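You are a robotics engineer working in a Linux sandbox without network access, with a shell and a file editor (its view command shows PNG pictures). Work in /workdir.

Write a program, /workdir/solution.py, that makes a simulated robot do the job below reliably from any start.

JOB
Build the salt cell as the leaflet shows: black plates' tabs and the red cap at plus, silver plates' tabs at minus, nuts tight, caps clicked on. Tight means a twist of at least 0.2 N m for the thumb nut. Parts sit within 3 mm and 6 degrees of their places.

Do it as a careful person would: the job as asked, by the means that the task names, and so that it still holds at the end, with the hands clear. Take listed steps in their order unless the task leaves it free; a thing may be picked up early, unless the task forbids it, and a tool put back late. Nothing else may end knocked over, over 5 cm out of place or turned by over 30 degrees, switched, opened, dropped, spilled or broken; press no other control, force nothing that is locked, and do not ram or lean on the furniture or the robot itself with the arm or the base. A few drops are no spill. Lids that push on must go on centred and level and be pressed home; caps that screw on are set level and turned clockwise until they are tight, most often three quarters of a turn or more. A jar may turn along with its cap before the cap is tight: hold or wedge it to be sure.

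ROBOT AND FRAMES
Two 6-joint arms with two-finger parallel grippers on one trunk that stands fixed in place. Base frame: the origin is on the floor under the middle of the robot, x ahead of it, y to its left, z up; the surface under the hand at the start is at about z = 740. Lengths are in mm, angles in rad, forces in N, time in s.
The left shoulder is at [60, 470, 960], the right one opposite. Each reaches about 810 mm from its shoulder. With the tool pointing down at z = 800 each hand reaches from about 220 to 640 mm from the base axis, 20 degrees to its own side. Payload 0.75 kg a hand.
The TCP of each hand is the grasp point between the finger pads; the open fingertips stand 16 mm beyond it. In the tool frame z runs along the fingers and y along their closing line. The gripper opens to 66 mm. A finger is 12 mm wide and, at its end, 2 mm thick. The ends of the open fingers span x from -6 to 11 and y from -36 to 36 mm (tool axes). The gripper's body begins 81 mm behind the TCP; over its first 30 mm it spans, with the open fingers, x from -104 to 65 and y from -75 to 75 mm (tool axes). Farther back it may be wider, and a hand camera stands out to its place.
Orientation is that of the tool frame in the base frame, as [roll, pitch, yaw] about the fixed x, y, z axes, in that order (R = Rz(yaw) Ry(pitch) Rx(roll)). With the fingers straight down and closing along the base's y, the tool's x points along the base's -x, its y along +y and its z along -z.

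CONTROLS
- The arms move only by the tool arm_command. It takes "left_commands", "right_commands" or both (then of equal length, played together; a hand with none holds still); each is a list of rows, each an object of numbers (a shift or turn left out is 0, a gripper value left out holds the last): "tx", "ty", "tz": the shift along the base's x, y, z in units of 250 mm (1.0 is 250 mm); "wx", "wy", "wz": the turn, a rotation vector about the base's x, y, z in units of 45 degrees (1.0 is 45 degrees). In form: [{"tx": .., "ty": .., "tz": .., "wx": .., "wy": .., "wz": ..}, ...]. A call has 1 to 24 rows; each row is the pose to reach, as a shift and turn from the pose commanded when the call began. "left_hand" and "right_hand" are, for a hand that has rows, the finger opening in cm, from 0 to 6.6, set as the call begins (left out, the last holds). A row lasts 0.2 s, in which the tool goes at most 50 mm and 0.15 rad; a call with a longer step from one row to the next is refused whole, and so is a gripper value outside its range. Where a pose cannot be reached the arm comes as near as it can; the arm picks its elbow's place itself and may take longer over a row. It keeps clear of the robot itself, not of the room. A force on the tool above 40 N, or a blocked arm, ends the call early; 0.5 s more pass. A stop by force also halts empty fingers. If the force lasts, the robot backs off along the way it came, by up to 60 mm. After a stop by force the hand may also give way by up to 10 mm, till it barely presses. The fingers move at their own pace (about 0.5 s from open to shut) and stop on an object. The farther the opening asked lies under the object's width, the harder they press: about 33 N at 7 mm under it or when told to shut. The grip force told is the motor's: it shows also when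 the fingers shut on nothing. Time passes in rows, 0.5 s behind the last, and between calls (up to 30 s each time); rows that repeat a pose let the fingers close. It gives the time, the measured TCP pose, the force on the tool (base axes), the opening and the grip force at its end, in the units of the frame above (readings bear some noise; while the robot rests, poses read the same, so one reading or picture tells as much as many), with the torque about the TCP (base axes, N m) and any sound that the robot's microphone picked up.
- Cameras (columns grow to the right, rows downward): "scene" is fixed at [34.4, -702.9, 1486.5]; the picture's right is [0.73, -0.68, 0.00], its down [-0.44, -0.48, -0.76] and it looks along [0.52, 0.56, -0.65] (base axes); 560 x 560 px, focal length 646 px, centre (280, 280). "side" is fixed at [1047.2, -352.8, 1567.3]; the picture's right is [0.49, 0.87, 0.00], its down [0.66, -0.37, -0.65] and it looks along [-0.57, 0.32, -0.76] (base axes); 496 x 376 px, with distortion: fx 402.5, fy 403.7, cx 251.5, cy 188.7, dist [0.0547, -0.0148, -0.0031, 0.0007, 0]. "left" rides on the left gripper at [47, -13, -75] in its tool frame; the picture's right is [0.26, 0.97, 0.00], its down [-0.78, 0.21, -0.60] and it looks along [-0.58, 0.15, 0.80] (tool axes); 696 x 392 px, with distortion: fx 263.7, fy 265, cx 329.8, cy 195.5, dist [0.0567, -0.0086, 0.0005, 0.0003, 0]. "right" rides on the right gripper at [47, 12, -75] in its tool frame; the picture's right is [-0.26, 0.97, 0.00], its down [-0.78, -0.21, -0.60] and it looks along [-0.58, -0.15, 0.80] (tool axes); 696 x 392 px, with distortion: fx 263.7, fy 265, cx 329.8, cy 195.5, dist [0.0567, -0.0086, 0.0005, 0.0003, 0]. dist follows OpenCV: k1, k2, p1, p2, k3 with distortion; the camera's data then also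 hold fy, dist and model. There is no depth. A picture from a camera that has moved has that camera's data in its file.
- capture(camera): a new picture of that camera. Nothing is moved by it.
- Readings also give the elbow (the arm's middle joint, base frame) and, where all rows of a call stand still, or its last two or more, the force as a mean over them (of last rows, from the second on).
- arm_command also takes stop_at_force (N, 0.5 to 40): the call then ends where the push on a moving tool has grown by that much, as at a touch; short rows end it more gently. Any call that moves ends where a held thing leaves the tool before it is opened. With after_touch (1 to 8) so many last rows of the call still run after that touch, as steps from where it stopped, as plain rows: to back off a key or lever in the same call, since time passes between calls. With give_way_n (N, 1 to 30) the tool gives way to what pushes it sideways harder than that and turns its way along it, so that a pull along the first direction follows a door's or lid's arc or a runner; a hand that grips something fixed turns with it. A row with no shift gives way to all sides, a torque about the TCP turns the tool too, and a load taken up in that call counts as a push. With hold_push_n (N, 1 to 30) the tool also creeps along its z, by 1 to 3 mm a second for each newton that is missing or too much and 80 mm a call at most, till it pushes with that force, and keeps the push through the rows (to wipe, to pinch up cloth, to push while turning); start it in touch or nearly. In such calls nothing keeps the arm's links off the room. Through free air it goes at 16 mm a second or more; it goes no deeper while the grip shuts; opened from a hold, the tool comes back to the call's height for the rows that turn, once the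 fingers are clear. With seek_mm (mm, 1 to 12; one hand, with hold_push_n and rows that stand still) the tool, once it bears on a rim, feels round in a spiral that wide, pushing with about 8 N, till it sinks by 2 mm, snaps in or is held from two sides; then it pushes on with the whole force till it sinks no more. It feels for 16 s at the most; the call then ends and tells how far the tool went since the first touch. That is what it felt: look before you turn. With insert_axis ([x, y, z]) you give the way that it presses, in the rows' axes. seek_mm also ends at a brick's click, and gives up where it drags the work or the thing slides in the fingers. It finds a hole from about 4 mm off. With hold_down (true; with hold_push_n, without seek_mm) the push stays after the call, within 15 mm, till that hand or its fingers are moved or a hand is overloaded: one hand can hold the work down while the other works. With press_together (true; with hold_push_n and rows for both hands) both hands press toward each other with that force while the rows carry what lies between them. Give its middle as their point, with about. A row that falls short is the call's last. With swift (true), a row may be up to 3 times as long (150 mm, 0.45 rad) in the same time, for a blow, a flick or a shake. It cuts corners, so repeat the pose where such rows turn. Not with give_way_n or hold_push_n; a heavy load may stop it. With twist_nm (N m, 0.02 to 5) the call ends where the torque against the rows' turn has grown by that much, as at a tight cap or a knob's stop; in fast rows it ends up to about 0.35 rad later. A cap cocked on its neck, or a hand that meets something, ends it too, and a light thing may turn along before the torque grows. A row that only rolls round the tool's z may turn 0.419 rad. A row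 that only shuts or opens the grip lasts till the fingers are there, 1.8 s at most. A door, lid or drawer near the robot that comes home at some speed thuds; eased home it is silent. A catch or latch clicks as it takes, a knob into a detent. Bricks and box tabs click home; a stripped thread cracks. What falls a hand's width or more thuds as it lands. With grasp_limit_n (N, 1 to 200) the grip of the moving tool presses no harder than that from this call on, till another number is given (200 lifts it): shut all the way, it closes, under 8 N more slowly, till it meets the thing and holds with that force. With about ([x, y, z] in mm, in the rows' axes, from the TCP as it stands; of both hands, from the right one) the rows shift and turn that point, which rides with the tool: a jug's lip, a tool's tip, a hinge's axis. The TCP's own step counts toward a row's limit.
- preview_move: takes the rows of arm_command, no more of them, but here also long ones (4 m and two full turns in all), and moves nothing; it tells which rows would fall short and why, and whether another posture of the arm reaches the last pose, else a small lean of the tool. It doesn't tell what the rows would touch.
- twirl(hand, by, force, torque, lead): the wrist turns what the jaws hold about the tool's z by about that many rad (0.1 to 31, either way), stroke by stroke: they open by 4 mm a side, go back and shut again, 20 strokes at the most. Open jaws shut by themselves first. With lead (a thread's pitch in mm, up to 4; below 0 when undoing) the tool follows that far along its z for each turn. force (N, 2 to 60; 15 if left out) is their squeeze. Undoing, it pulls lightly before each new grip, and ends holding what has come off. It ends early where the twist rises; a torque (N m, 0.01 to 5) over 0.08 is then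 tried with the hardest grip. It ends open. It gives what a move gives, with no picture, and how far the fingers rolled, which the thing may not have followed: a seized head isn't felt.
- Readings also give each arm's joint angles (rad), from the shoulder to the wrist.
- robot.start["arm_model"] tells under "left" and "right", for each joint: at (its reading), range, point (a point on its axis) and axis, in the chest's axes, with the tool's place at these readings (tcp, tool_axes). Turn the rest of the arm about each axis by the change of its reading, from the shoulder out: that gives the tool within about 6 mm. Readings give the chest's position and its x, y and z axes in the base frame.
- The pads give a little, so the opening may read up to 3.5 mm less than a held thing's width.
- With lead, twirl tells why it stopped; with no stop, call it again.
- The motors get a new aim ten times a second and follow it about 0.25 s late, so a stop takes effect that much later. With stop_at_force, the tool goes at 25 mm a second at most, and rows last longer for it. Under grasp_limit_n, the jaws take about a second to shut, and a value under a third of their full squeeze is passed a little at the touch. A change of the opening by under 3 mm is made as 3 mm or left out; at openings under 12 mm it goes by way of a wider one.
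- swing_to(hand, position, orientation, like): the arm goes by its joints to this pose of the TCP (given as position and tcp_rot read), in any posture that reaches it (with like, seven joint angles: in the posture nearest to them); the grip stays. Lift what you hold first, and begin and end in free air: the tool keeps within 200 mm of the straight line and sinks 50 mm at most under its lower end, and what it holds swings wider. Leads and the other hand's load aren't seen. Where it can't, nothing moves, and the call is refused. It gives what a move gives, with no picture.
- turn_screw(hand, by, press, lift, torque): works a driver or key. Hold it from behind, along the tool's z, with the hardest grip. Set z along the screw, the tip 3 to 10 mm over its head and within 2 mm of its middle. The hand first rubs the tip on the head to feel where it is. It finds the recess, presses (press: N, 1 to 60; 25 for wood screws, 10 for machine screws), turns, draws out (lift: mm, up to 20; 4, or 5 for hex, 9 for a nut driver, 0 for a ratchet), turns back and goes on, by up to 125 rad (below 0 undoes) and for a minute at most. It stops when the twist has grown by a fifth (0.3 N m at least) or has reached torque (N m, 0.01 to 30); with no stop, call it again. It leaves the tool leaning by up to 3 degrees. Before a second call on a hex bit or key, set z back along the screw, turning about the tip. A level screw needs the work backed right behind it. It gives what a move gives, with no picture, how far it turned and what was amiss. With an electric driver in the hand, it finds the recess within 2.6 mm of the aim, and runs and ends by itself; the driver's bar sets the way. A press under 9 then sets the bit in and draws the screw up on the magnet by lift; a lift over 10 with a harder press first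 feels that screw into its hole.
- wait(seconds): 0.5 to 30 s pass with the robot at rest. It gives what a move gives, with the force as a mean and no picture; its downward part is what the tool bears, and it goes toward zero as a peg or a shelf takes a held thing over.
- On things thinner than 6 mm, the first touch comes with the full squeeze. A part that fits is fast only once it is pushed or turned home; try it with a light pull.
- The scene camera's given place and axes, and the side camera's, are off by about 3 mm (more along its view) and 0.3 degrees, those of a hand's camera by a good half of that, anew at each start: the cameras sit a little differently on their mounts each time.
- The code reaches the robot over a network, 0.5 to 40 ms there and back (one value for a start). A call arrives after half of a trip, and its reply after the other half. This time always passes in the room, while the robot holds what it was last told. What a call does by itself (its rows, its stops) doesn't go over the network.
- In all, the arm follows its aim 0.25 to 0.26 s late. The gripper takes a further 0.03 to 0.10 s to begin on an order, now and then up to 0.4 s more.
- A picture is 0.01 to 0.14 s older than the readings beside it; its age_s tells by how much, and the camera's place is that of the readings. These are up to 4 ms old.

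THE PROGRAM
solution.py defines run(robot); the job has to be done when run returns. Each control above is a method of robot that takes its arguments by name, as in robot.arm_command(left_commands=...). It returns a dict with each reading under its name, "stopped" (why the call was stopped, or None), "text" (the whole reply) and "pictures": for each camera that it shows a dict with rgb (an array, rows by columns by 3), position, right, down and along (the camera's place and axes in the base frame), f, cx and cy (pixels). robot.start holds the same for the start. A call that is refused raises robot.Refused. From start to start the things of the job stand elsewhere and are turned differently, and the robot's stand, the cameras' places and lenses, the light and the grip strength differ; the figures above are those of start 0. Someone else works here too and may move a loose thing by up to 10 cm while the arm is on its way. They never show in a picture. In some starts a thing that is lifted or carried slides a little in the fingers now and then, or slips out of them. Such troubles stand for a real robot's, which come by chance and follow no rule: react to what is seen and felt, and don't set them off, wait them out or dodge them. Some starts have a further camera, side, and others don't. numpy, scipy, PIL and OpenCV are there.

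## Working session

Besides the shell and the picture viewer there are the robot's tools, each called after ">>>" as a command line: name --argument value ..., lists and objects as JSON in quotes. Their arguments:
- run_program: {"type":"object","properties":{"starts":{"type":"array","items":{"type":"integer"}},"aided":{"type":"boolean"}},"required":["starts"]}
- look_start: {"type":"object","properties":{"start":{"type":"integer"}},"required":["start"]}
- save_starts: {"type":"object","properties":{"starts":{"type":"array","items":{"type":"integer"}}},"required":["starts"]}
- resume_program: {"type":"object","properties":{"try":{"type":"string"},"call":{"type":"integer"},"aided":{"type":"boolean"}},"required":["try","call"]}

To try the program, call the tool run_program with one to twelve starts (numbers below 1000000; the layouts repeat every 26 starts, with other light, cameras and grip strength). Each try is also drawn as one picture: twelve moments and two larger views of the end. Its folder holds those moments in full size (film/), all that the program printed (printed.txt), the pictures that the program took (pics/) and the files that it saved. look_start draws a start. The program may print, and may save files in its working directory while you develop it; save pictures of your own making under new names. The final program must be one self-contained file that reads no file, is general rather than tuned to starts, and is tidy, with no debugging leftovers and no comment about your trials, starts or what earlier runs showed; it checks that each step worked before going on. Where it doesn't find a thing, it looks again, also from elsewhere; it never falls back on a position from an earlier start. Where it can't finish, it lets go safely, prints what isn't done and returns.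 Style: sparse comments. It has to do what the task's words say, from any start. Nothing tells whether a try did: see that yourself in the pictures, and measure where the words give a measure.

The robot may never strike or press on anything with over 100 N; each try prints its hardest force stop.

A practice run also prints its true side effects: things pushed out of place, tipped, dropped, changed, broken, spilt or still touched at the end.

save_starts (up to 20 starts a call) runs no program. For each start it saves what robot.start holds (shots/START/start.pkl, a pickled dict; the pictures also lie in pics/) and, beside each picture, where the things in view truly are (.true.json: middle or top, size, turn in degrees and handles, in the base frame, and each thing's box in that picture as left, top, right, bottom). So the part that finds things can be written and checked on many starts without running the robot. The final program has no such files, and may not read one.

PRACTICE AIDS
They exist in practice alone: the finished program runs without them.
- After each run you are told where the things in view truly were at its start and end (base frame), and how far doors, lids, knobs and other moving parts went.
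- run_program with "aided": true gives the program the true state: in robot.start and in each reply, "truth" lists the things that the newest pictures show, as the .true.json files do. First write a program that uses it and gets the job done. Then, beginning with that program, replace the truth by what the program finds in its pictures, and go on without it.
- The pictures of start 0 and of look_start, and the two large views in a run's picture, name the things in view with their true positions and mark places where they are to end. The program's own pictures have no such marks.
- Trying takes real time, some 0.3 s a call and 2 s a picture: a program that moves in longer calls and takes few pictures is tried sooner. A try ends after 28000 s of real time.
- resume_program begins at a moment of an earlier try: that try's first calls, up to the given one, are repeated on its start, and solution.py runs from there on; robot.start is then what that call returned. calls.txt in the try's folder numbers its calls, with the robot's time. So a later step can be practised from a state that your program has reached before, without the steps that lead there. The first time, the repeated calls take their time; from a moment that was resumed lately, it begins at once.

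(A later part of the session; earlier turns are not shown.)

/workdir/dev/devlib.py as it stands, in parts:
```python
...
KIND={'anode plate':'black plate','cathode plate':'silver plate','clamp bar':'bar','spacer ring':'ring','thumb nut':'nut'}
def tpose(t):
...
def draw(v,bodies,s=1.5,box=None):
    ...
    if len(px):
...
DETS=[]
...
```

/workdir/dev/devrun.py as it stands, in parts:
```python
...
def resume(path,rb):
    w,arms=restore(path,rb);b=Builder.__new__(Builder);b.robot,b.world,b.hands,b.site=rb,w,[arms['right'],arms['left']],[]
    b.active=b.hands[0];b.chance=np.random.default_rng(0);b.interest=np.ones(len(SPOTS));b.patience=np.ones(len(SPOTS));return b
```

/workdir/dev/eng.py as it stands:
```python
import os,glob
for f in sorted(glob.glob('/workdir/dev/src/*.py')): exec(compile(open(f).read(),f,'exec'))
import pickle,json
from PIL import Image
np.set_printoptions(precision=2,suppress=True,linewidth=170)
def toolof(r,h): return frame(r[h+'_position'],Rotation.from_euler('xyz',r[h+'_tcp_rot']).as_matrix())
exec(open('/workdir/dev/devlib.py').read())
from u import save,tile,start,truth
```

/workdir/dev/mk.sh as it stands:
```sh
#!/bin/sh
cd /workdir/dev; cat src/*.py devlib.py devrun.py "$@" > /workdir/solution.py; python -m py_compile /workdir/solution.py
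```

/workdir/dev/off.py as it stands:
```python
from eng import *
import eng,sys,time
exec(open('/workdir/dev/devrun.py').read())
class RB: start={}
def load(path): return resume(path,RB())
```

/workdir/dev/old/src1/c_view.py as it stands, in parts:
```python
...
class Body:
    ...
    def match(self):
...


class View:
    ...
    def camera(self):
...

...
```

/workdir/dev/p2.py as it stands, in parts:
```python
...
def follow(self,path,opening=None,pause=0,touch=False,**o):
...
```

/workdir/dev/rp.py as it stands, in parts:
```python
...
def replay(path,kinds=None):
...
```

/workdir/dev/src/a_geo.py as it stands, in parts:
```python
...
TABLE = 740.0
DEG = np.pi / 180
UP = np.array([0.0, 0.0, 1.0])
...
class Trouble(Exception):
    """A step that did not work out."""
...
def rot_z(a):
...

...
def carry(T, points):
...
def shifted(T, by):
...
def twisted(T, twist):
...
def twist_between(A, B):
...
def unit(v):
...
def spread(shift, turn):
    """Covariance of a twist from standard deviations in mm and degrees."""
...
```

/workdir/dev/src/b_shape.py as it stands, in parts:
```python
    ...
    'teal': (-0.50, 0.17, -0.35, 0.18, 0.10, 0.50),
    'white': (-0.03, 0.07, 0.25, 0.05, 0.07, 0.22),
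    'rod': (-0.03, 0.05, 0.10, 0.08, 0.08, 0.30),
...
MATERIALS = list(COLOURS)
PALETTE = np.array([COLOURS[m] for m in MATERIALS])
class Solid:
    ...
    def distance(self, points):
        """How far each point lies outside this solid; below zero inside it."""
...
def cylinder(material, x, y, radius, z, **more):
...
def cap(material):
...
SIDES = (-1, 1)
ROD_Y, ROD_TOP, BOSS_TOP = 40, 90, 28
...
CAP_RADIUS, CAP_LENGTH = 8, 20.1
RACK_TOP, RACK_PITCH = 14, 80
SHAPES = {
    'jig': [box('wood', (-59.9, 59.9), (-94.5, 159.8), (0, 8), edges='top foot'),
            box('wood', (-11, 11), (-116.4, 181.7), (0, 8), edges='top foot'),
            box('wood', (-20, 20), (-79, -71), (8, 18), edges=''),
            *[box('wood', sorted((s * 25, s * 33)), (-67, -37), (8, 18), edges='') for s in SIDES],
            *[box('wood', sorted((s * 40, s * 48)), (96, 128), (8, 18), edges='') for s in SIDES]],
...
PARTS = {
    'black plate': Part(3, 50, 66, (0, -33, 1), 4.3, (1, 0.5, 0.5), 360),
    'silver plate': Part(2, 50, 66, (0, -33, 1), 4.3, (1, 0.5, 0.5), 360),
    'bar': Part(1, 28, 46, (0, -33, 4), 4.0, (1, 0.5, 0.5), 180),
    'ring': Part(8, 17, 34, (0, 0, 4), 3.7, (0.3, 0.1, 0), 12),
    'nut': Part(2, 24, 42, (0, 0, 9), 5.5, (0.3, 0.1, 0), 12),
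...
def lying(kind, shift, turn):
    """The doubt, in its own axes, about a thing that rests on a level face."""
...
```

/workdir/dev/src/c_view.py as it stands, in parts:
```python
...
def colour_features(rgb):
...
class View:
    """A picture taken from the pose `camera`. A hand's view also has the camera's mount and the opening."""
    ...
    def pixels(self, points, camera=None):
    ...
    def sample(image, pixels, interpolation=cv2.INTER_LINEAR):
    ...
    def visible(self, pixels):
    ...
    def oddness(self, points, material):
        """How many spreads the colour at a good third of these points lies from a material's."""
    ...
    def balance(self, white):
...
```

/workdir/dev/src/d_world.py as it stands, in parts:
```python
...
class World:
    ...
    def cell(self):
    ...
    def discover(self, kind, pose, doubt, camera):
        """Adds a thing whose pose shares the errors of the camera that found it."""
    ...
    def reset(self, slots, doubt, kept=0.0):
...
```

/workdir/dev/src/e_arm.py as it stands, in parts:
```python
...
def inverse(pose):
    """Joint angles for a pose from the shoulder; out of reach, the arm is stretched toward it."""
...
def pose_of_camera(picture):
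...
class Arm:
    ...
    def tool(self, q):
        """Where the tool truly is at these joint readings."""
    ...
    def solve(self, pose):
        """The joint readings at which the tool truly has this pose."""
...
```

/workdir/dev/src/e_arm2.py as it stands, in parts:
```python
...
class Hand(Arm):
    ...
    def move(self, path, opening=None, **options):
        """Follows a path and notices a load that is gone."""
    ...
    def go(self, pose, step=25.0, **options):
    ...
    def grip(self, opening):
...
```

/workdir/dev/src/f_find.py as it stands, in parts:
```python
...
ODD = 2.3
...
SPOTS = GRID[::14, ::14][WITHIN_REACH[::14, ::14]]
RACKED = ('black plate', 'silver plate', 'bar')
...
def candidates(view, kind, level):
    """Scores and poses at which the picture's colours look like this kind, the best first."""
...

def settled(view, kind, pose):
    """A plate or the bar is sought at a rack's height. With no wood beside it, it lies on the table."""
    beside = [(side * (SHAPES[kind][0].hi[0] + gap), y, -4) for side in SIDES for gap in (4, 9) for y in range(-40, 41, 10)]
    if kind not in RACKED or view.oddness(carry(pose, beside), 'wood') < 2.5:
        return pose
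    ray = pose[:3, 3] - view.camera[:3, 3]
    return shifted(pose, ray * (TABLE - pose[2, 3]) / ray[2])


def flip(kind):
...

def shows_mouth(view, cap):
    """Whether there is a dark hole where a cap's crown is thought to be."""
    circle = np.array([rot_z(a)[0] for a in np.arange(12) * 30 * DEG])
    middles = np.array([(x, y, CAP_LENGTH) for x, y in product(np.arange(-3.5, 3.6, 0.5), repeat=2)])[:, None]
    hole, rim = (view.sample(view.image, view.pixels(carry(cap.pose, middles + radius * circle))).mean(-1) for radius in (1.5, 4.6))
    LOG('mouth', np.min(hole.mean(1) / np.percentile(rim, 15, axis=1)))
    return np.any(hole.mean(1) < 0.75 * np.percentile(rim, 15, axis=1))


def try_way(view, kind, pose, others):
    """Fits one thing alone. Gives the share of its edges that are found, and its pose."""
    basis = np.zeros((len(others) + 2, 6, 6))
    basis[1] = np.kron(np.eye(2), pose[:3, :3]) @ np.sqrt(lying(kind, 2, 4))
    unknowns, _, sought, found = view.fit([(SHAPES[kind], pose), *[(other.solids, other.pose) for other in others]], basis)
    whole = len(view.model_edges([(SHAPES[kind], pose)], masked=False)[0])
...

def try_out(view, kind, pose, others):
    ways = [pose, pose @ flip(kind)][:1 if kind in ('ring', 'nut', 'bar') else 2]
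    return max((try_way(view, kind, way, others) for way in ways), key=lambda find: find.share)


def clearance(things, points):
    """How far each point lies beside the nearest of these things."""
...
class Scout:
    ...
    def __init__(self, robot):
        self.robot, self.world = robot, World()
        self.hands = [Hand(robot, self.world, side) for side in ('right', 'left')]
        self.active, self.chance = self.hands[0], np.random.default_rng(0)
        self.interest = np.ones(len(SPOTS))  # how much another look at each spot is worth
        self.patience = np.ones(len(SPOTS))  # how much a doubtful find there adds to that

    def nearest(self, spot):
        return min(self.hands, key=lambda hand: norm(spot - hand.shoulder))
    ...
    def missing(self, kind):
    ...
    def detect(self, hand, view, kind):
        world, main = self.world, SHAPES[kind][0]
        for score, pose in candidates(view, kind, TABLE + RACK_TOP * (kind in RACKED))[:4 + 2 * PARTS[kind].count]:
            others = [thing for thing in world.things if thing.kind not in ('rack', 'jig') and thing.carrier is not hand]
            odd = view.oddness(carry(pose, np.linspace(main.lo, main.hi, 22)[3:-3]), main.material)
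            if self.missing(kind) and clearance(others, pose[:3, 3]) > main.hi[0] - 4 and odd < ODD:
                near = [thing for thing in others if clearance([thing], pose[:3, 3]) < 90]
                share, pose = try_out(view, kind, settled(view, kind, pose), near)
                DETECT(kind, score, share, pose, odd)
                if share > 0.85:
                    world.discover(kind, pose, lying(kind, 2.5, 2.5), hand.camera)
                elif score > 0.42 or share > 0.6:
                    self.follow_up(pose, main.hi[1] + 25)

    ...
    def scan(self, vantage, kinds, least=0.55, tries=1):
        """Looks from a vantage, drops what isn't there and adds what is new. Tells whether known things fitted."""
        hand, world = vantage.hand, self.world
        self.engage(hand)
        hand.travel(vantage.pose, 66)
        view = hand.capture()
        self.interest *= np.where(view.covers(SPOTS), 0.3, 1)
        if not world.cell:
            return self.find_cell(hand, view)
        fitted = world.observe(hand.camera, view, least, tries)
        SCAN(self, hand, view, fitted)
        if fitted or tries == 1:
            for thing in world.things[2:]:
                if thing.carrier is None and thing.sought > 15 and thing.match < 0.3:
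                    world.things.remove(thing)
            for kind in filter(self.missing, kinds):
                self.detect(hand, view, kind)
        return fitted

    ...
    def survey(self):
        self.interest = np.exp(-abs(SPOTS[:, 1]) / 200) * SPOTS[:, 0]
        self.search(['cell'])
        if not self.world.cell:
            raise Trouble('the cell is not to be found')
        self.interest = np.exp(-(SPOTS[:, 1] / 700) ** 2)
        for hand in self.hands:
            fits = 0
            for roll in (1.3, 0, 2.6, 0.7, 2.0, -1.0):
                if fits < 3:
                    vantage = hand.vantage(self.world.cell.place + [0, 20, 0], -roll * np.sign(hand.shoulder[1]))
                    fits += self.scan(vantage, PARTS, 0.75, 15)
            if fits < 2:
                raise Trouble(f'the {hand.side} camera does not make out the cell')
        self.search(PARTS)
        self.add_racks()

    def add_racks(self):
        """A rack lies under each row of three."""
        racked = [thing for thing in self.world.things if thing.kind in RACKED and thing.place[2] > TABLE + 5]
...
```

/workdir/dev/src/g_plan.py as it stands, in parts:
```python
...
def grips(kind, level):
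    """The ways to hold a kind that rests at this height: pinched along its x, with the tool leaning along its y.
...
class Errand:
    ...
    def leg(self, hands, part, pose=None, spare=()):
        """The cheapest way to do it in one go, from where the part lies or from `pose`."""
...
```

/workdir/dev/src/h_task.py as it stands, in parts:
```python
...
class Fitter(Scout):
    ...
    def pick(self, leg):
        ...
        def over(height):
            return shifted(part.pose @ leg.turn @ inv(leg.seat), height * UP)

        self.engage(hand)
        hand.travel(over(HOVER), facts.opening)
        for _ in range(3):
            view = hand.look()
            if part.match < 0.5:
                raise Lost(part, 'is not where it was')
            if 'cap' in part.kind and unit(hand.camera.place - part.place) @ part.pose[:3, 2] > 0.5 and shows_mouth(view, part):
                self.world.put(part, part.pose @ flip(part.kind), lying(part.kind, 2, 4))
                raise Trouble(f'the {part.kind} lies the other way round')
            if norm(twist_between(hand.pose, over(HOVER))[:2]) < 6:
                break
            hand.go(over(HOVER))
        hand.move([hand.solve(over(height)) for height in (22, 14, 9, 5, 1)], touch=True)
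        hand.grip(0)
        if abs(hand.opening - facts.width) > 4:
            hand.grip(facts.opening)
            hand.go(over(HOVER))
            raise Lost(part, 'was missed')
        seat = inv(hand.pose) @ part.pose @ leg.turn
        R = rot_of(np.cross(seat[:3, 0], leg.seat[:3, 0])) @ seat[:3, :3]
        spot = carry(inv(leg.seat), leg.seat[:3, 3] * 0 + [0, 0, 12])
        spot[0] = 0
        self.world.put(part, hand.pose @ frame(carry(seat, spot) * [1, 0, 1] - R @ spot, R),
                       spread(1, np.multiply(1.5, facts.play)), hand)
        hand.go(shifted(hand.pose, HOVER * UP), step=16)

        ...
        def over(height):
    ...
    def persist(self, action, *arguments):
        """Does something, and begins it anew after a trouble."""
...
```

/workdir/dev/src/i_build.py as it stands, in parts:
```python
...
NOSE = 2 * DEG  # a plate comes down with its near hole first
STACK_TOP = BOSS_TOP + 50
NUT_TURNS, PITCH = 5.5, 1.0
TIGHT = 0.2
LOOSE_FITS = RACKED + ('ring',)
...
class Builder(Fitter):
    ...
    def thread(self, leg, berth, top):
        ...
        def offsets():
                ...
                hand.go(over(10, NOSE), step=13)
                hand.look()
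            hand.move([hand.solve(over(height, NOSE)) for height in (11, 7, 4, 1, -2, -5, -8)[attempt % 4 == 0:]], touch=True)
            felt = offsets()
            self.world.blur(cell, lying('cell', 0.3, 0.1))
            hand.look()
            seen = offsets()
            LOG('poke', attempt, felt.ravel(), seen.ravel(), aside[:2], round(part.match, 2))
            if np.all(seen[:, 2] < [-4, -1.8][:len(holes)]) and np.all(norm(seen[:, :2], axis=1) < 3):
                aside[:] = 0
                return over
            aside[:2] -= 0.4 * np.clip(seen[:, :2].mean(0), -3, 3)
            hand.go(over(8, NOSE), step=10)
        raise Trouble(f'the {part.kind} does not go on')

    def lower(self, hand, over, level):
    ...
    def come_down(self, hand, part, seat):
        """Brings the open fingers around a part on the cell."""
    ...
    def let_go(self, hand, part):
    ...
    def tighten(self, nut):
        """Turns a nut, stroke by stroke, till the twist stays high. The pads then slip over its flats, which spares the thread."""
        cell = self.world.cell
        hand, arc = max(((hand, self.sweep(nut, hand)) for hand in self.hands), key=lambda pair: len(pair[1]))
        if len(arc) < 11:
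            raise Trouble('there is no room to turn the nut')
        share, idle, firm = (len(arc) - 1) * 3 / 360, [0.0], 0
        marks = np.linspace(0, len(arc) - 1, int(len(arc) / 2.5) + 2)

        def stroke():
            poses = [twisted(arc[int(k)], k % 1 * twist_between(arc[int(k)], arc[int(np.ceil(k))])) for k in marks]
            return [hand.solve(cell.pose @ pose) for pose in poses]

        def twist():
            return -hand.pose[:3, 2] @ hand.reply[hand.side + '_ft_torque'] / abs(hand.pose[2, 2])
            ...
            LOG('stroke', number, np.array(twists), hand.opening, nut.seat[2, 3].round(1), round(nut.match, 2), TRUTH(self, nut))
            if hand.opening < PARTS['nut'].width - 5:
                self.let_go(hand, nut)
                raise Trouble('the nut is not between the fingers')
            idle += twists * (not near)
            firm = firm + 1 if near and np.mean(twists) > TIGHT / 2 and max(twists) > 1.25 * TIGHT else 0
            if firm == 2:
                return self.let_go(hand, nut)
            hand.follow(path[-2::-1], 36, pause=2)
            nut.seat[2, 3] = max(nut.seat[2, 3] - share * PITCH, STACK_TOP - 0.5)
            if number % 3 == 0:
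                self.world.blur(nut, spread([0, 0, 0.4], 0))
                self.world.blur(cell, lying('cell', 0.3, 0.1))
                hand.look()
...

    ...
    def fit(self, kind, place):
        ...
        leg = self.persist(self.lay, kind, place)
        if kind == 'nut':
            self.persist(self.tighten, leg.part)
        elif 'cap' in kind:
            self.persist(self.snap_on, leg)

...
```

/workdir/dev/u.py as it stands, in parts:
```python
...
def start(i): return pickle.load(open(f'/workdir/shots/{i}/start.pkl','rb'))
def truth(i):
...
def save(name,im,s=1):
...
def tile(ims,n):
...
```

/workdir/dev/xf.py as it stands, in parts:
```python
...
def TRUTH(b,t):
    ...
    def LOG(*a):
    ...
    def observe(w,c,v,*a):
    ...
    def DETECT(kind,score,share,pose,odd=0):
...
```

```bash
cd /workdir/dev; cat > rg.py <<'E'
from off import *
import re
def pics(run): return [f for f in sorted(glob.glob(f'../runs/{run}/pics/*.png'),key=lambda f:int(os.path.basename(f).split('_')[0])) if not os.path.basename(f).startswith('000')]
def pic(f):
    p=json.load(open(f[:-3]+'json'));p['rgb']=np.array(Image.open(f).convert('RGB'));return p
def cases(run,kind='ring'):
    L=open(f'../runs/{run}/log.txt').read().splitlines();P=pics(run);out=[];cur=None
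    for l in L:
        m=re.match(r' *(\d+) +\d+ p(\d+) (\w+) (.*)',l);n=int(m[2])
        if m[3]=='PICK':
            cur=None
            k=re.match(r'(\w+) (.*?) \[.*tilt (\d+) (\w+)',m[4])
            if k[2]==kind: cur=dict(side=k[1],tilt=int(k[3]),top=k[4]=='top',pics=[],run=run)
        elif cur and m[3]=='held': cur['first']=n+1;cur['w']=float(m[4].split()[0])
        elif cur and m[3]=='poke':
            if not cur['pics']: out.append(cur)
            cur['pics']=list(range(cur['first'],n+1))
    for c in out: c['files']=[P[i-1] for i in c['pics']]
    return out
def prep(c,b,kind='ring'):
    h=[h for h in b.hands if h.side==c['side']][0]
    g=[g for g in grips(kind,740) if g.tilt==c['tilt'] and g.exact][0]
    V=[]
    for f in c['files']:
        v=View(pic(f),h.camera.seat,h.camera.seat,c['w']);v.balance(h.white);V.append(v)
    return g.seat,V
def fit1(v,seat,kind='ring',s=2.5):
    basis=np.zeros((2,6,6));basis[1]=np.kron(np.eye(2),seat[:3,:3])@np.sqrt(spread(s,np.multiply(3,PARTS[kind].play)))
    u,left,so,fo=v.fit([(SHAPES[kind],seat)],basis);t=basis[1]@u
    return twisted(seat,t),fo[0]/max(so[0],1),np.sqrt(np.diag(basis[1]@left@basis[1].T))
if __name__=='__main__':
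    ims=[]
    for run in ('037_start0','037_start1','037_start2','037_start7'):
        b=load(f'../runs/{run}/cal.pkl')
        for c in cases(run):
            seat,V=prep(c,b);row=[]
            for v in V:
                T,sh,sd=fit1(v,seat);d=carry(inv(seat),T[:3,3]);row.append('%5.1f %4.1f %5.1f (%.2f)'%(*d,sh))
            px=V[0].pixels(carry(seat,[0,0,8])).astype(int)
            ims.append(draw(V[0],[(SHAPES['ring'],fit1(V[0],seat)[0])],2.5,(px[0]-38,px[1]-38,px[0]+38,px[1]+38))[:188,:188])
            print(run[-1],c['pics'][0],c['tilt'],' | '.join(row[:4]))
    save('a',tile(ims,7))
E
python rg.py
```

```text
0 30 35   0.5  0.8  -0.9 (0.79) |   0.5  0.8  -1.0 (0.72) |   0.9 -0.3   2.1 (0.71) |   1.2 -0.4   2.4 (0.71)
0 36 35   0.4 -0.9  -2.8 (0.75) |   0.3 -0.9  -2.8 (0.75) |   0.3 -0.8  -3.0 (0.85) |   0.6 -1.0  -1.3 (0.82)
0 50 35   0.3 -1.9  -2.8 (0.62) |   0.2 -2.0  -2.4 (0.68) |   0.4 -2.3  -0.1 (0.59) |   0.6 -3.1  -1.5 (0.57)
0 57 35   0.6  0.7  -1.1 (0.80) |   0.5  0.8  -1.4 (0.78) |   0.9  0.3   0.6 (0.78)
0 70 35   0.2  0.0  -1.1 (0.95) |   0.2 -0.0  -1.0 (0.92) |   0.2 -0.2   0.3 (0.87) |   0.6 -0.3   0.6 (0.81)
0 79 35   0.2 -0.9   0.2 (0.94) |   0.3 -0.9   0.3 (0.93) |   0.4 -1.1   1.8 (0.83)
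0 98 35   0.2 -1.1   0.7 (0.71) |   0.1 -1.0   0.4 (0.62) |   0.9 -1.0  -1.0 (0.49)
0 106 39  -0.2  1.4  -2.3 (0.65) |  -0.1  1.2  -1.9 (0.60) |  -0.1  0.7  -0.9 (0.59) |  -0.3  0.7  -1.9 (0.61)
1 24 42   0.0 -0.0  -1.5 (0.84) |  -0.2  0.1  -1.4 (0.84) |  -0.2 -0.2  -0.6 (0.82)
1 29 42   0.1  0.7  -1.8 (0.86) |  -0.0  0.9  -2.2 (0.78) |   0.1  0.8  -1.9 (0.82) |   0.2  0.8  -1.8 (0.80)
1 46 42  -0.2 -0.3  -2.4 (0.61) |  -0.4 -0.5  -1.6 (0.61) |   0.5 -0.2  -0.6 (0.62)
1 51 42   0.0  1.2  -2.8 (0.73) |   0.1  1.1  -2.6 (0.76) |  -0.0  1.2  -2.0 (0.78)
1 66 42   0.0 -0.1  -1.5 (0.86) |   0.1 -0.0  -1.5 (0.81) |   0.2 -0.2  -1.1 (0.83) |  -0.0 -0.1  -1.1 (0.81)
1 72 35  -0.2 -0.6  -0.2 (0.84) |   0.2 -0.5  -0.7 (0.76) |   0.1 -0.6  -0.2 (0.73)
1 85 42   0.8 -0.3  -2.9 (0.83) |   0.5 -1.0  -0.9 (0.74) |   0.7 -0.9  -1.0 (0.84)
1 93 39  -0.6 -0.4  -1.2 (0.45) |  -0.5 -0.8  -0.2 (0.48) |  -0.0 -0.2  -0.4 (0.59)
2 28 39   1.0 -0.3  -0.3 (0.83) |   0.9 -0.3  -0.4 (0.79) |  -0.0  0.5  -2.8 (0.59)
2 33 35   0.1  0.4  -2.0 (0.78) |   0.2  0.3  -1.7 (0.72) |   0.2  0.3  -1.6 (0.83) |   0.2  0.3  -1.6 (0.79)
2 51 39   0.1  1.3  -3.3 (0.65) |  -0.1  1.4  -3.3 (0.64) |  -0.0  1.3  -3.0 (0.70)
2 61 35  -0.2 -0.1   0.0 (0.49) |   0.2 -0.4   2.4 (0.59) |   0.4 -0.2   3.5 (0.58) |  -0.3 -0.3   0.8 (0.65)
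2 68 35  -0.3 -0.5  -0.2 (0.37) |  -0.1 -0.9   1.3 (0.41) |   0.5 -0.2   0.6 (0.29)
2 81 39   0.0 -0.4  -1.6 (0.94) |   0.0 -0.5  -1.3 (0.94) |  -0.0 -0.3  -1.3 (0.76)
2 89 35  -0.2  0.1  -1.2 (0.91) |   0.2 -0.2  -0.2 (0.82) |   0.2 -0.1  -0.2 (0.76)
2 105 35  -0.7 -1.9  -0.2 (0.33) |  -0.2 -2.4   0.9 (0.39) |  -0.2 -2.1  -3.7 (0.54) |   0.1 -2.0   0.6 (0.43)
7 27 35  -0.1  0.1  -1.6 (0.87) |  -0.1  0.2  -1.7 (0.86) |  -0.2  0.1  -1.5 (0.79) |   0.3 -0.2  -0.1 (0.76)
7 33 28   0.2 -0.1   0.2 (0.81) |   0.1 -0.1   0.3 (0.84) |   0.1 -0.2   0.4 (0.78)
7 56 35  -0.5 -0.3  -0.1 (0.50) |  -0.0  0.1  -0.8 (0.55) |   0.0  0.1  -0.2 (0.50)
7 61 35  -0.4  0.6  -3.0 (0.73) |   0.1  0.6  -2.4 (0.72) |   0.5  0.4   0.7 (0.69)
```

View /workdir/v/a.png

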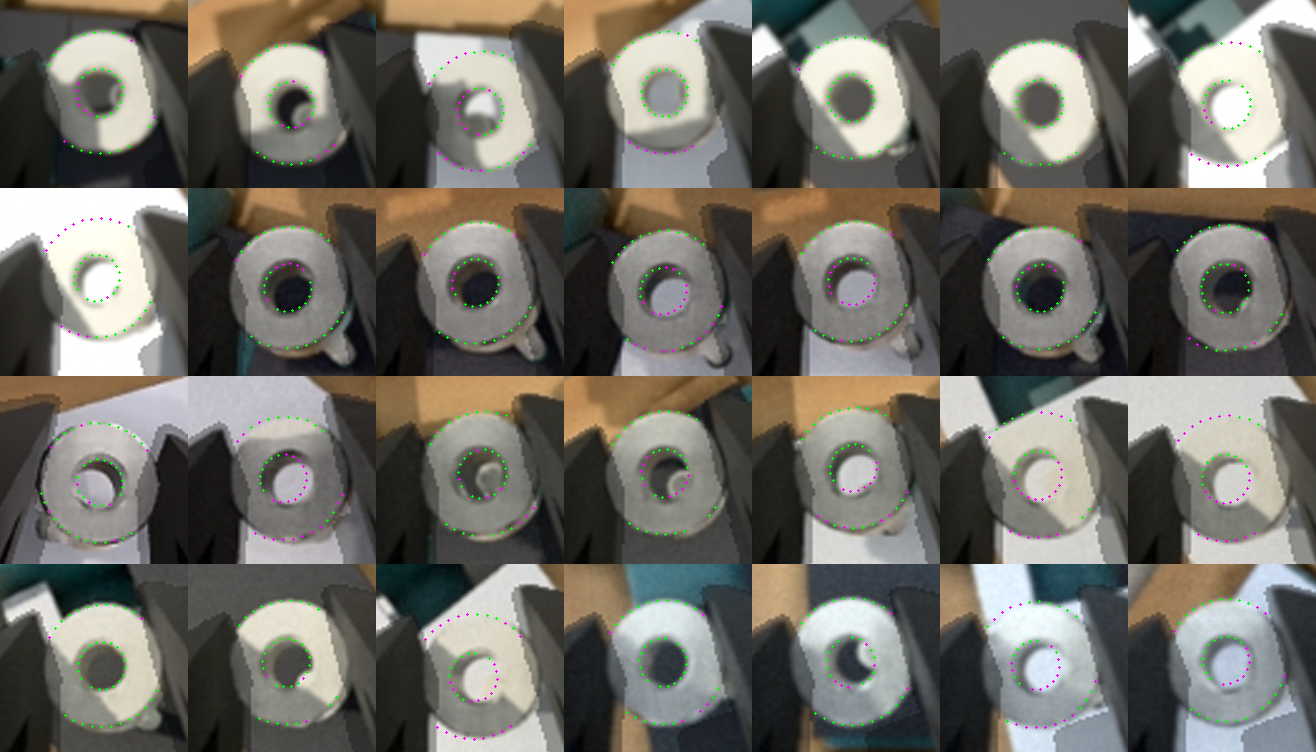

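```bash
cd /workdir/dev; cat > rg2.py <<'E'
from rg import *
import eng
D=[]
for run in ('037_start0','037_start1','037_start2','037_start7'):
    b=load(f'../runs/{run}/cal.pkl')
    for c in cases(run): D.append(prep(c,b))
def score(tag):
    S=[];Z=[];M=[];X=[]
    for seat,V in D:
        r=[fit1(v,seat) for v in V[:3]];d=np.array([carry(inv(seat),T[:3,3]) for T,_,_ in r]);S+=[s for _,s,_ in r];Z.append(d.std(0));M.append(d.mean(0))
    print(tag,'share %.2f low %.2f'%(np.mean(S),np.percentile(S,10)),'within',np.sqrt(np.mean(np.square(Z),0)),'mean',np.mean(M,0),'across',np.std(M,0))
score('now')
W=MATERIALS.index('white');P0=PALETTE.copy()
for row in [(-0.03,0.07,0.0,0.05,0.07,0.5),(-0.03,0.04,0.0,0.05,0.07,0.5),(-0.03,0.07,-0.1,0.08,0.1,0.8),(-0.03,0.07,-0.1,0.3,0.3,2)]:
    PALETTE[W]=row;score(row)
PALETTE[W]=(-0.03,0.07,0.0,0.05,0.07,0.5)
s=SHAPES['ring'][0]
for R,r in [(9,3.5),(9,3.3),(9,3.7),(8.8,3.5),(9.2,3.5)]:
    SHAPES['ring'][0]=cylinder('white',0,0,R,(0,8),holes=[(0,0,r)],edges='top');score((R,r))
# colours of ring tops
SHAPES['ring'][0]=s
for seat,V in D[::2]:
    v=V[0];T=fit1(v,seat)[0];pts=carry(T,[np.r_[6.3*rot_z(a)[0,:2],8] for a in np.arange(24)*15*DEG]);px=v.pixels(pts);f=colour_features(v.sample(v.image,px))[v.visible(px)]
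    print(np.percentile(f,15,axis=0),np.percentile(f,85,axis=0))
E
python rg2.py
```

```text
now share 0.71 low 0.50 within [0.2  0.18 0.82] mean [ 0.13 -0.15 -0.98] across [0.27 0.82 1.1 ]
(-0.03, 0.07, 0.0, 0.05, 0.07, 0.5) share 0.81 low 0.69 within [0.22 0.18 0.79] mean [ 0.21 -0.32 -0.76] across [0.23 0.73 1.1 ]
(-0.03, 0.04, 0.0, 0.05, 0.07, 0.5) share 0.81 low 0.70 within [0.18 0.16 0.7 ] mean [ 0.28 -0.39 -0.67] across [0.22 0.73 0.97]
(-0.03, 0.07, -0.1, 0.08, 0.1, 0.8) share 0.81 low 0.68 within [0.18 0.17 0.67] mean [ 0.28 -0.37 -0.6 ] across [0.21 0.71 1.07]
(-0.03, 0.07, -0.1, 0.3, 0.3, 2) share 0.79 low 0.67 within [0.18 0.16 0.61] mean [ 0.26 -0.37 -0.59] across [0.23 0.71 0.98]
(9, 3.5) share 0.81 low 0.69 within [0.22 0.18 0.79] mean [ 0.21 -0.32 -0.76] across [0.23 0.73 1.1 ]
(9, 3.3) share 0.79 low 0.65 within [0.22 0.19 0.7 ] mean [ 0.33 -0.45 -0.37] across [0.2  0.72 0.92]
(9, 3.7) share 0.83 low 0.69 within [0.18 0.16 0.63] mean [ 0.08 -0.19 -1.03] across [0.27 0.79 0.99]
(8.8, 3.5) share 0.81 low 0.70 within [0.19 0.15 0.68] mean [ 0.32 -0.41  0.36] across [0.24 0.76 1.01]
(9.2, 3.5) share 0.80 low 0.67 within [0.21 0.2  0.76] mean [ 0.15 -0.24 -1.82] across [0.27 0.74 1.25]
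[-0.06  0.05 -0.49] [-0.04  0.07  0.08]
[-0.06  0.05 -0.57] [-0.04  0.07  0.05]
[-0.05  0.05 -0.35] [-0.04  0.08  0.15]
[-0.05  0.06 -0.31] [-0.04  0.08  0.17]
[-0.06  0.07 -0.25] [-0.05  0.09 -0.04]
[-0.06  0.07 -0.3 ] [-0.04  0.09 -0.1 ]
[-0.05  0.08 -0.21] [-0.05  0.09  0.01]
[-0.07  0.08 -0.16] [-0.07  0.09  0.07]
[-0.05  0.07 -0.34] [-0.04  0.08 -0.11]
[-0.05  0.07 -0.3 ] [-0.04  0.08 -0.06]
[-0.05  0.04 -0.35] [-0.02  0.07  0.1 ]
[-0.04  0.05 -0.26] [-0.02  0.07  0.16]
[-0.05  0.05 -0.18] [-0.04  0.07  0.18]
[-0.05  0.05 -0.13] [-0.04  0.07  0.24]
```

```bash
cd /workdir/runs; for f in $(grep -l "left the tool" */printed.txt); do echo "== $f"; grep -B3 -A3 "left the tool" $f | cut -c1-200; done; ls | tr '\n' ' '; cat ../dev/rp.py
```

```text
== 017_start0/printed.txt
[-0.03  0.81  1.63 -1.36  0.61 -1.22] 1.0 {'centre': [625.0, -640.0, 741.0], 'yaw': 128.0, 'tilt': 0, 'foot_top_z': [740.0, 742.0]} [ 626.57 -638.92  741.  ]
down [-1.55  0.12 -0.56  0.12  0.31 -0.21] [-19.4   2.6  14.7]
grip 49.0 33.1 [-9.8  1.4 10.5] [-2.15  2.39 -0.64  0.44  0.45 -0.28]
  STOP 29 stopped in row 4 (right hand): the held thing left the tool; the commanded pose is now the measured one
0.0 [  -0.01   -0.15 -142.13] 0.008755823076256001 {'centre': [625.0, -639.0, 741.0], 'yaw': 129.0, 'tilt': 0, 'foot_top_z': [740.0, 742.0]}
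0.0 [   2.52   -1.92 -141.78] 0.28316856472341273 {'centre': [625.0, -639.0, 741.0], 'yaw': 129.0, 'tilt': 0, 'foot_top_z': [740.0, 742.0]}
== 031_start8/printed.txt
  STOP 11 stopped in row 3 (left hand): the force on the tool passed its limit at 50 N (the readings are from after the stop); the commanded pose is now the measured one
35 [ 1.19  1.65 -3.31] [11.75 -1.11 -2.78] [-7.6  4.6  3.4] [  0.37 -99.7  -52.64 -78.32  30.06 -55.64] [-0.83 -0.88  1.21  0.12  0.68 -0.2 ] {'stops so far': '1, the hardest at 50 N', "left joints al
[ 0.7   2.04 -0.49]
  STOP 13 stopped in row 3 (left hand): the held thing left the tool; the commanded pose is now the measured one
[ 36.18 -31.55  82.4 ] 0.08113026874014177
== 035_start8/printed.txt
  STOP 7 stopped in row 4 (right hand): the held thing left the tool; the commanded pose is now the measured one
Traceback (most recent call last):
== 037_start0/printed.txt
  STOP 58 stopped in row 3 (right hand): the force on the tool passed its limit at 40 N (the readings are from after the stop); the commanded pose is now the measured one
  STOP 370 stopped in row 5 (left hand): the held thing left the tool; the commanded pose is now the measured one
370 TROUBLE the black plate slipped out of the fingers
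659 TROUBLE the red cap lies the other way round
673 TROUBLE the red cap lies the other way round
002_start1 004_start0 005_start7 006_start0 006_start19 006_start7 007_start0 008_start0 009_start0 010_start0 011_start0 012_start0 013_start0 014_start0 015_start0 016_start0 017_start0 018_start0 019_start0 020_start0 021_start0 022_start0 023_start0 024_start0 025_start0 026_start0 026_start8 027_start1 027_start14 027_start16 027_start22 027_start4 027_start7 028_start8 029_start8 030_start8 031_start8 032_start8 033_start8 034_start8 035_start8 036_start8 037_start0 037_start1 037_start2 037_start7 # replay recorded survey views with the things at their true places: gives calibrated views
from eng import *
import eng,sys,time
CELLS=pickle.load(open('cells.pkl','rb'))
class RB: pass
def load(path):
    REC,DETS,things,st=pickle.load(open(path+'/rec.pkl','rb'));i=int(path.split('start')[-1])%26
    return i,REC,DETS,things,st
def replay(path,kinds=None):
    i,REC,DETS,things,st=load(path);rb=RB();rb.start=st;b=Builder(rb);b.engage=lambda h:None;views=[]
    for r in REC:
        h=next(h for h in b.hands if h.side==r['side'])
        def travel(*a,h=h,r=r):
            h.joints=lambda reply:r['q'];h.arrive()
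        h.travel=travel;rb.capture=lambda camera:{'pictures':{camera:r['pic']}}
        cap=h.capture;h.capture=lambda:views.append(cap()) or views[-1]
        n=sum(x['side']==r['side'] for x in REC[:len(views)])
        b.scan(Vantage(0,h,None),list(PARTS) if kinds is None else kinds,*((.75,15) if n<(4 if h.side=='right' else 3) else ()));del h.capture
    return i,b,views,REC
```

```bash
cd /workdir/dev; cp -r src src_037; python - <<'E'
import re
def sub(f,a,b):
    s=open('src/'+f).read();assert s.count(a)==1,(f,a,s.count(a));open('src/'+f,'w').write(s.replace(a,b))
sub('b_shape.py',"'white': (-0.03, 0.07, 0.25, 0.05, 0.07, 0.22),","'white': (-0.04, 0.06, 0.05, 0.05, 0.07, 0.45),")
# finding
sub('f_find.py','''def settled(view, kind, pose):
    """A plate or the bar is sought at a rack's height. With no wood beside it, it lies on the table."""
    beside = [(side * (SHAPES[kind][0].hi[0] + gap), y, -4) for side in SIDES for gap in (4, 9) for y in range(-40, 41, 10)]
    if kind not in RACKED or view.oddness(carry(pose, beside), 'wood') < 2.5:
        return pose
    ray = pose[:3, 3] - view.camera[:3, 3]
    return shifted(pose, ray * (TABLE - pose[2, 3]) / ray[2])
''','''def in_rack(view, kind, pose):
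    beside = [(side * (SHAPES[kind][0].hi[0] + gap), y, -4) for side in SIDES for gap in (4, 9) for y in range(-40, 41, 10)]
    return kind in RACKED and view.oddness(carry(pose, beside), 'wood') < 2.5


def settled(view, kind, pose, things):
    """Slides a find along the line of sight, down onto the first of these things or the table."""
    main = SHAPES[kind][0]
    middle, level = carry(pose, main.middle), TABLE + RACK_TOP * (kind in RACKED)
    ray = middle - view.camera[:3, 3]
    shifts = np.outer(np.arange(TABLE + ROD_TOP, TABLE - 0.1, -0.5) - level, ray / ray[2])
    feet = middle * [1, 1, 0] + (level - 0.3) * UP + np.outer(np.linspace(-55, 55, 23) * (kind in RACKED), pose[:3, 1])
    borne = feet[0, 2] + shifts[:, 2] < TABLE
    for thing in things:
        local = carry(inv(thing.pose), feet + shifts[:, None])
        borne |= np.any([solid.distance(local) < 0 for solid in thing.solids], (0, 2))
    return shifted(pose, shifts[borne.argmax()])
''')
sub('f_find.py','''def shows_mouth(view, cap):
    """Whether there is a dark hole where a cap's crown is thought to be."""
    circle = np.array([rot_z(a)[0] for a in np.arange(12) * 30 * DEG])
    middles = np.array([(x, y, CAP_LENGTH) for x, y in product(np.arange(-3.5, 3.6, 0.5), repeat=2)])[:, None]
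    hole, rim = (view.sample(view.image, view.pixels(carry(cap.pose, middles + radius * circle))).mean(-1) for radius in (1.5, 4.6))
    LOG('mouth', np.min(hole.mean(1) / np.percentile(rim, 15, axis=1)))
    return np.any(hole.mean(1) < 0.75 * np.percentile(rim, 15, axis=1))


def try_way(view, kind, pose, others):
    """Fits one thing alone. Gives the share of its edges that are found, and its pose."""
    basis = np.zeros((len(others) + 2, 6, 6))
    basis[1] = np.kron(np.eye(2), pose[:3, :3]) @ np.sqrt(lying(kind, 2, 4))
''','''def faces_wrong_way(view, cap):
    """Whether a cap shows a dark hole in place of its crown, or none in place of its mouth."""
    facing = unit(view.camera[:3, 3] - cap.place) @ cap.pose[:3, 2]
    circle = np.array([rot_z(a)[0] for a in np.arange(12) * 30 * DEG])
    middles = np.array([(x, y, CAP_LENGTH * (facing > 0)) for x, y in product(np.arange(-3.5, 3.6, 0.5), repeat=2)])[:, None]
    hole, rim = (view.sample(view.image, view.pixels(carry(cap.pose, middles + radius * circle))).mean(-1) for radius in (1.5, 4.6))
    shade = np.min(hole.mean(1) / np.percentile(rim, 15, axis=1))
    LOG('mouth', cap.kind, round(facing, 2), round(shade, 2))
    return shade < 0.64 if facing > 0.5 else shade > 0.85 and facing < -0.5


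def try_way(view, kind, pose, others, play):
    """Fits one thing alone. Gives the share of its edges that are found, and its pose."""
    basis = np.zeros((len(others) + 2, 6, 6))
    basis[1] = np.kron(np.eye(2), pose[:3, :3]) @ np.sqrt(lying(kind, 2, 4) + play)
''')
sub('f_find.py','''def try_out(view, kind, pose, others):
    ways = [pose, pose @ flip(kind)][:1 if kind in ('ring', 'nut', 'bar') else 2]
    return max((try_way(view, kind, way, others) for way in ways), key=lambda find: find.share)
''','''def try_out(view, kind, pose, others, play):
    ways = [pose, pose @ flip(kind)][:1 if kind in ('ring', 'nut', 'bar') else 2]
    return max((try_way(view, kind, way, others, play) for way in ways), key=lambda find: find.share)
''')
sub('f_find.py','''        world, main = self.world, SHAPES[kind][0]
        for score, pose in candidates(view, kind, TABLE + RACK_TOP * (kind in RACKED))[:4 + 2 * PARTS[kind].count]:
            others = [thing for thing in world.things if thing.kind not in ('rack', 'jig') and thing.carrier is not hand]
            odd = view.oddness(carry(pose, np.linspace(main.lo, main.hi, 22)[3:-3]), main.material)
            if self.missing(kind) and clearance(others, pose[:3, 3]) > main.hi[0] - 4 and odd < ODD:
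                near = [thing for thing in others if clearance([thing], pose[:3, 3]) < 90]
                share, pose = try_out(view, kind, settled(view, kind, pose), near)
                DETECT(kind, score, share, pose, odd)
                if share > 0.85:
                    world.discover(kind, pose, lying(kind, 2.5, 2.5), hand.camera)
''','''        """Adds the parts of a kind that show. One that has gone astray may lie on other things, a long one askew."""
        world, main = self.world, SHAPES[kind][0]
        play = spread([0, 0, 2.5], [3, 3, 0]) * (self.at_work and kind in RACKED)
        for score, pose in candidates(view, kind, TABLE + RACK_TOP * (kind in RACKED))[:4 + 2 * PARTS[kind].count]:
            odd = view.oddness(carry(pose, np.linspace(main.lo, main.hi, 22)[3:-3]), main.material)
            bases = [thing for thing in world.things if thing.kind == 'jig' or self.at_work and thing.kind != kind]
            others = [thing for thing in world.things if thing not in bases]
            if self.at_work or not in_rack(view, kind, pose):
                pose = settled(view, kind, pose, bases)
            if self.missing(kind) and clearance(others, pose[:3, 3]) > main.hi[0] - 4 and odd < ODD:
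                near = [thing for thing in world.things if clearance([thing], pose[:3, 3]) < 90]
                share, pose = try_out(view, kind, pose, near, play)
                DETECT(kind, score, share, pose, odd)
                if share > 0.85:
                    world.discover(kind, pose, lying(kind, 2.5, 2.5) + play, hand.camera)
''')
sub('f_find.py','''                if thing.carrier is None and thing.sought > 15 and thing.match < 0.3:''','''                if thing.kind in kinds and thing.carrier is None and thing.sought > 15 and thing.match < 0.3:''')
sub('f_find.py','''        self.patience = np.ones(len(SPOTS))  # how much a doubtful find there adds to that
''','''        self.patience = np.ones(len(SPOTS))  # how much a doubtful find there adds to that
        self.at_work = False
''')
sub('f_find.py','''        self.add_racks()

''','''        self.add_racks()
        self.at_work = True

''')
# picking
sub('h_task.py','''            if 'cap' in part.kind and unit(hand.camera.place - part.place) @ part.pose[:3, 2] > 0.5 and shows_mouth(view, part):''','''            if 'cap' in part.kind and faces_wrong_way(view, part):''')
sub('h_task.py','''        hand.move([hand.solve(over(height)) for height in (22, 14, 9, 5, 1)], touch=True)
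        hand.grip(0)
''','''        hand.move([hand.solve(over(height)) for height in (22, 14, 9, 5, 1)], touch=True)
        short = (hand.pose - over(0))[2, 3]
        if short > 1.7:
            hand.move([hand.solve(over(1.5 - min(short, 6)))], touch=True)
        LOG('down', round(short, 1), twist_between(over(0), hand.pose)[:3])
        hand.grip(0)
''')
sub('h_task.py','''        spot = carry(inv(leg.seat), leg.seat[:3, 3] * 0 + [0, 0, 12])''','''        spot = carry(inv(leg.seat), [0, 0, 12])''')
# threading
sub('i_build.py','''            if np.all(seen[:, 2] < [-4, -1.8][:len(holes)]) and np.all(norm(seen[:, :2], axis=1) < 3):
                aside[:] = 0
                return over
''','''            if np.all(seen[:, 2] < [-3.7, -1.8][:len(holes)]) and np.all(norm(seen[:, :2], axis=1) < 3):
                if part.kind not in LOOSE_FITS:
                    return over
                hand.go(over(seen[0, 2] - 9, NOSE), step=4, touch=True)
                LOG('on', offsets().ravel())
                if offsets()[0, 2] < seen[0, 2] - 4.5:
                    aside[:] = 0
                    return over
''')
sub('i_build.py','''        raise Trouble(f'the {part.kind} does not go on')
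''','''        raise Trouble(f'the {part.kind} does not go on')
''')
s=open('src/i_build.py').read()
a=s.index("        share, idle, firm =");b=s.index("            hand.follow(path[-2::-1], 36, pause=2)")
s=s[:a]+'''        share, firm = (len(arc) - 1) * 3 / 360, 0
        marks = np.linspace(0, len(arc) - 1, int(len(arc) / 2.5) + 2)
        poses = [twisted(arc[int(k)], k % 1 * twist_between(arc[int(k)], arc[int(np.ceil(k))])) for k in marks]

        def stroke(opening, pieces):
            """Forth with this opening, and back with open fingers. Gives the twist after each piece of the way."""
            path, twists = [hand.solve(cell.pose @ pose) for pose in poses], []
            for piece in np.array_split(path[1:], pieces):
                hand.follow(piece, opening, pause=0 if twists else 3, touch=True)
                twists.append(-hand.pose[:3, 2] @ hand.reply[hand.side + '_ft_torque'] / abs(hand.pose[2, 2]))
            width = hand.opening
            hand.follow(path[-2::-1], 36, pause=2)
            if width < PARTS['nut'].width - 5:
                self.let_go(hand, nut)
                raise Trouble('the nut is not between the fingers')
            return np.array(twists)

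        self.come_down(hand, nut, inv(cell.pose @ arc[0]) @ nut.pose)
        pieces = min(6, len(poses) - 1)
        idle = stroke(36, pieces)
        LOG('idle', idle)
        for number in range(int(2 * NUT_TURNS / share)):
            if nut.seat[2, 3] < STACK_TOP + PITCH or number * share > NUT_TURNS:
                twists = stroke(0, pieces) - idle
                firm = firm + 1 if twists.mean() > 0.6 * TIGHT and twists.max() > 1.3 * TIGHT else 0
                LOG('stroke', number, twists, nut.seat[2, 3].round(1), round(nut.match, 2), TRUTH(self, nut))
            else:
                stroke(0, 1)
            if firm == 2:
                return self.let_go(hand, nut)
'''+s[b:].replace("            hand.follow(path[-2::-1], 36, pause=2)\n","",1)
s=s.replace('''        if kind == 'nut':
            self.persist(self.tighten, leg.part)
''','''        if kind == 'nut':
            for nut in [leg.part] + [thing for thing in self.world.things if thing.kind == kind and thing.carrier and thing is not leg.part]:
                self.persist(self.tighten, nut)
''')
open('src/i_build.py','w').write(s)
E
sed -i 's/b.patience=np.ones(len(SPOTS));return b/b.patience=np.ones(len(SPOTS));b.at_work=True;return b/' devrun.py
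cat > t1.py <<'E'
from rg import *
# offline: re-find the plate on the bar (start 7) and the ring on the jig (start 2)
def refind(run,pk,kind,ns,drop=None):
    b=load(f'../runs/{run}/{pk}.pkl');w=b.world;P=pics(run)
    t=near(w,kind,drop);w.things.remove(t)
    for n in ns:
        f=P[n-1];p=pic(f);h=[h for h in b.hands if h.side in f][0]
        T=pose_of_camera(p)@inv(h.mount0);h.q=inverse(shifted(T,-h.shoulder));h.pose=h.tool(h.q);w.reset(slice(h.slots.start+18,h.slots.stop),spread(1,.3))
        v=View(p,h.camera.pose,h.camera.seat,66);v.balance(h.white);ok=w.observe(h.camera,v);DETS.clear();N=len(w.things);b.detect(h,v,kind)
        print(n,ok,[(round(s,2),round(sh,2),T[:3,3].round(1),round(np.arccos(min(T[2,2],1))/DEG,1)) for k,s,sh,T,o in DETS if sh>.5]);del w.things[N:]
_l=load
def load(p):
    b=_l(p);d=os.path.dirname(p)
    for h in b.hands:
        j=pose_of_camera(json.load(open(f'{d}/pics/000_{h.side}.json')));st=start(int(d.split('start')[-1]));h.mount0=inv(toolof(st,h.side))@j
    return b
refind('037_start7','tr126','silver plate',range(41,48),(292,144))
refind('037_start2','tr176','ring',range(56,60),(549,-62))
E
python t1.py
```

```text
Traceback (most recent call last):
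  File "/workdir/dev/t1.py", line 17, in <module>
    refind('037_start7','tr126','silver plate',range(41,48),(292,144))
    ~~~~~~^^^^^^^^^^^^^^^^^^^^^^^^^^^^^^^^^^^^^^^^^^^^^^^^^^^^^^^^^^^^
  File "/workdir/dev/t1.py", line 5, in refind
    t=near(w,kind,drop);w.things.remove(t)
      ^^^^
NameError: name 'near' is not defined
```

```bash
cd /workdir/dev; sed -i '2a def near(w,kind,xy): return min((t for t in w.things if t.kind==kind),key=lambda t:norm(t.place[:2]-xy))' t1.py; python t1.py
```

```text
41 True [(np.float32(0.64), np.float64(0.97), array([304.4, 145.9, 750.1]), np.float64(1.1))]
42 True [(np.float32(0.42), np.float64(1.0), array([304.5, 146.2, 749.7]), np.float64(0.8))]
43 True [(np.float32(0.67), np.float64(0.97), array([304.3, 146.2, 749.3]), np.float64(1.1))]
44 True [(np.float32(0.65), np.float64(0.98), array([304.5, 146.1, 748.9]), np.float64(0.7))]
45 True [(np.float32(0.26), np.float64(0.97), array([304.6, 145.9, 750.1]), np.float64(1.1))]
46 True []
47 True [(np.float32(0.67), np.float64(0.99), array([304.1, 146.5, 748.9]), np.float64(0.3))]
56 True [(np.float32(0.65), np.float64(0.61), array([569.3, -74.8, 780. ]), np.float64(0.0))]
57 True [(np.float32(1.11), np.float64(1.0), array([592.9, -63.6, 748. ]), np.float64(0.0))]
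58 True []
59 True [(np.float32(0.88), np.float64(1.0), array([592.8, -63.1, 748. ]), np.float64(0.0))]
```

```bash
cd /workdir/dev; ls ../runs/*/rec.pkl; cat > t2.py <<'E'
from rp import *
for p in sorted(glob.glob('../runs/027*/rec.pkl')):
    p=os.path.dirname(p);t=time.time();DETS.clear();i,b,V,REC=replay(p);T=truth(i)
    err=[]
    for th in b.world.things:
        c=[tpose(x) for x in T if KIND.get(x['name'])==th.kind]
        if c: err.append(min(norm((x[:3,3]-th.place)) for x in c))
    print(i,len(V),[k for k in PARTS if b.missing(k)],np.round(sorted(err)[-3:],1),[(k,round(float(sh),2),P[:2,3].round()) for k,s,sh,P,o in DETS if k=='ring' and .55<sh<.9],round(time.time()-t))
E
python t2.py 2>&1 | tail -20; cat u.py
```

```text
../runs/026_start0/rec.pkl
../runs/026_start8/rec.pkl
../runs/027_start1/rec.pkl
../runs/027_start14/rec.pkl
../runs/027_start16/rec.pkl
../runs/027_start22/rec.pkl
../runs/027_start4/rec.pkl
../runs/027_start7/rec.pkl
1 12 [] [6.4 7.  7. ] [] 22
14 15 ['black plate'] [6.8 7.9 8.1] [('ring', 0.77, array([404., 121.])), ('ring', 0.57, array([ 424., -482.]))] 18
16 38 ['black plate'] [7.1 7.2 7.7] [] 36
22 12 [] [6.9 7.1 7.2] [] 19
4 12 [] [3.6 3.7 3.8] [] 19
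7 15 [] [3.3 4.  4. ] [('ring', 0.75, array([ 350., -105.]))] 21
import numpy as np,cv2,pickle,json,glob
from PIL import Image
from scipy.spatial.transform import Rotation as Rot
np.set_printoptions(precision=2,suppress=True,linewidth=170)
def K(p): return np.array([[p['f'],0,p['cx']],[0,p.get('fy',p['f']),p['cy']],[0,0,1.]])
def D(p): return np.array(p.get('dist',np.zeros(5)),float)
def CR(p): return Rot.from_matrix(np.array([p['right'],p['down'],p['along']]).T).as_matrix()
def proj(p,X,R=None,c=None):
    R=CR(p) if R is None else R; c=np.array(p['position']) if c is None else c
    Y=(np.atleast_2d(X)-c)@R
    return cv2.projectPoints(Y.astype(float),np.zeros(3),np.zeros(3),K(p),D(p))[0][:,0]
def back(p,uv,z,R=None,c=None):
    R=CR(p) if R is None else R; c=np.array(p['position']) if c is None else c
    n=cv2.undistortPoints(np.array(uv,float).reshape(-1,1,2),K(p),D(p))[:,0]
    d=np.c_[n,np.ones(len(n))]@R.T
    return c+d*((z-c[2])/d[:,2])[:,None]
def start(i): return pickle.load(open(f'/workdir/shots/{i}/start.pkl','rb'))
def truth(i):
    th={}
    for f in glob.glob(f'/workdir/shots/{i}/pics/*.true.json'):
        for t in json.load(open(f))['things']: th[(t['name'],tuple(t['centre']))]=t
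    return list(th.values())
def save(name,im,s=1):
    if s!=1: im=cv2.resize(im,None,fx=s,fy=s,interpolation=cv2.INTER_CUBIC)
    Image.fromarray(im).save(f'/workdir/v/{name}.png')
def tile(ims,n):
    h=max(i.shape[0] for i in ims); w=max(i.shape[1] for i in ims)
    ims=[np.pad(i,((0,h-i.shape[0]),(0,w-i.shape[1]),(0,0))) for i in ims]
    while len(ims)%n: ims.append(np.zeros_like(ims[0]))
    return np.vstack([np.hstack(ims[j:j+n]) for j in range(0,len(ims),n)])
```

```bash
cd /workdir/dev; mv src src_new; cp -r src_037 src; python t2.py 2>&1 | cut -c1-150; rm -r src; mv src_new src
```

```text
1 12 [] [6.5 7.  7.1] [] 19
14 15 ['black plate'] [6.8 7.9 8.1] [('ring', 0.77, array([404., 121.])), ('ring', 0.57, array([ 424., -481.]))] 17
16 38 ['black plate'] [7.  7.2 7.6] [] 36
22 12 [] [6.9 7.1 7.2] [] 20
4 12 [] [3.7 3.7 3.9] [] 18
7 15 [] [3.3 3.9 4. ] [('ring', 0.73, array([ 350., -105.]))] 25
```

```bash
cd /workdir/dev; sh mk.sh xh2.py xf.py
```

```text
(no output)
```

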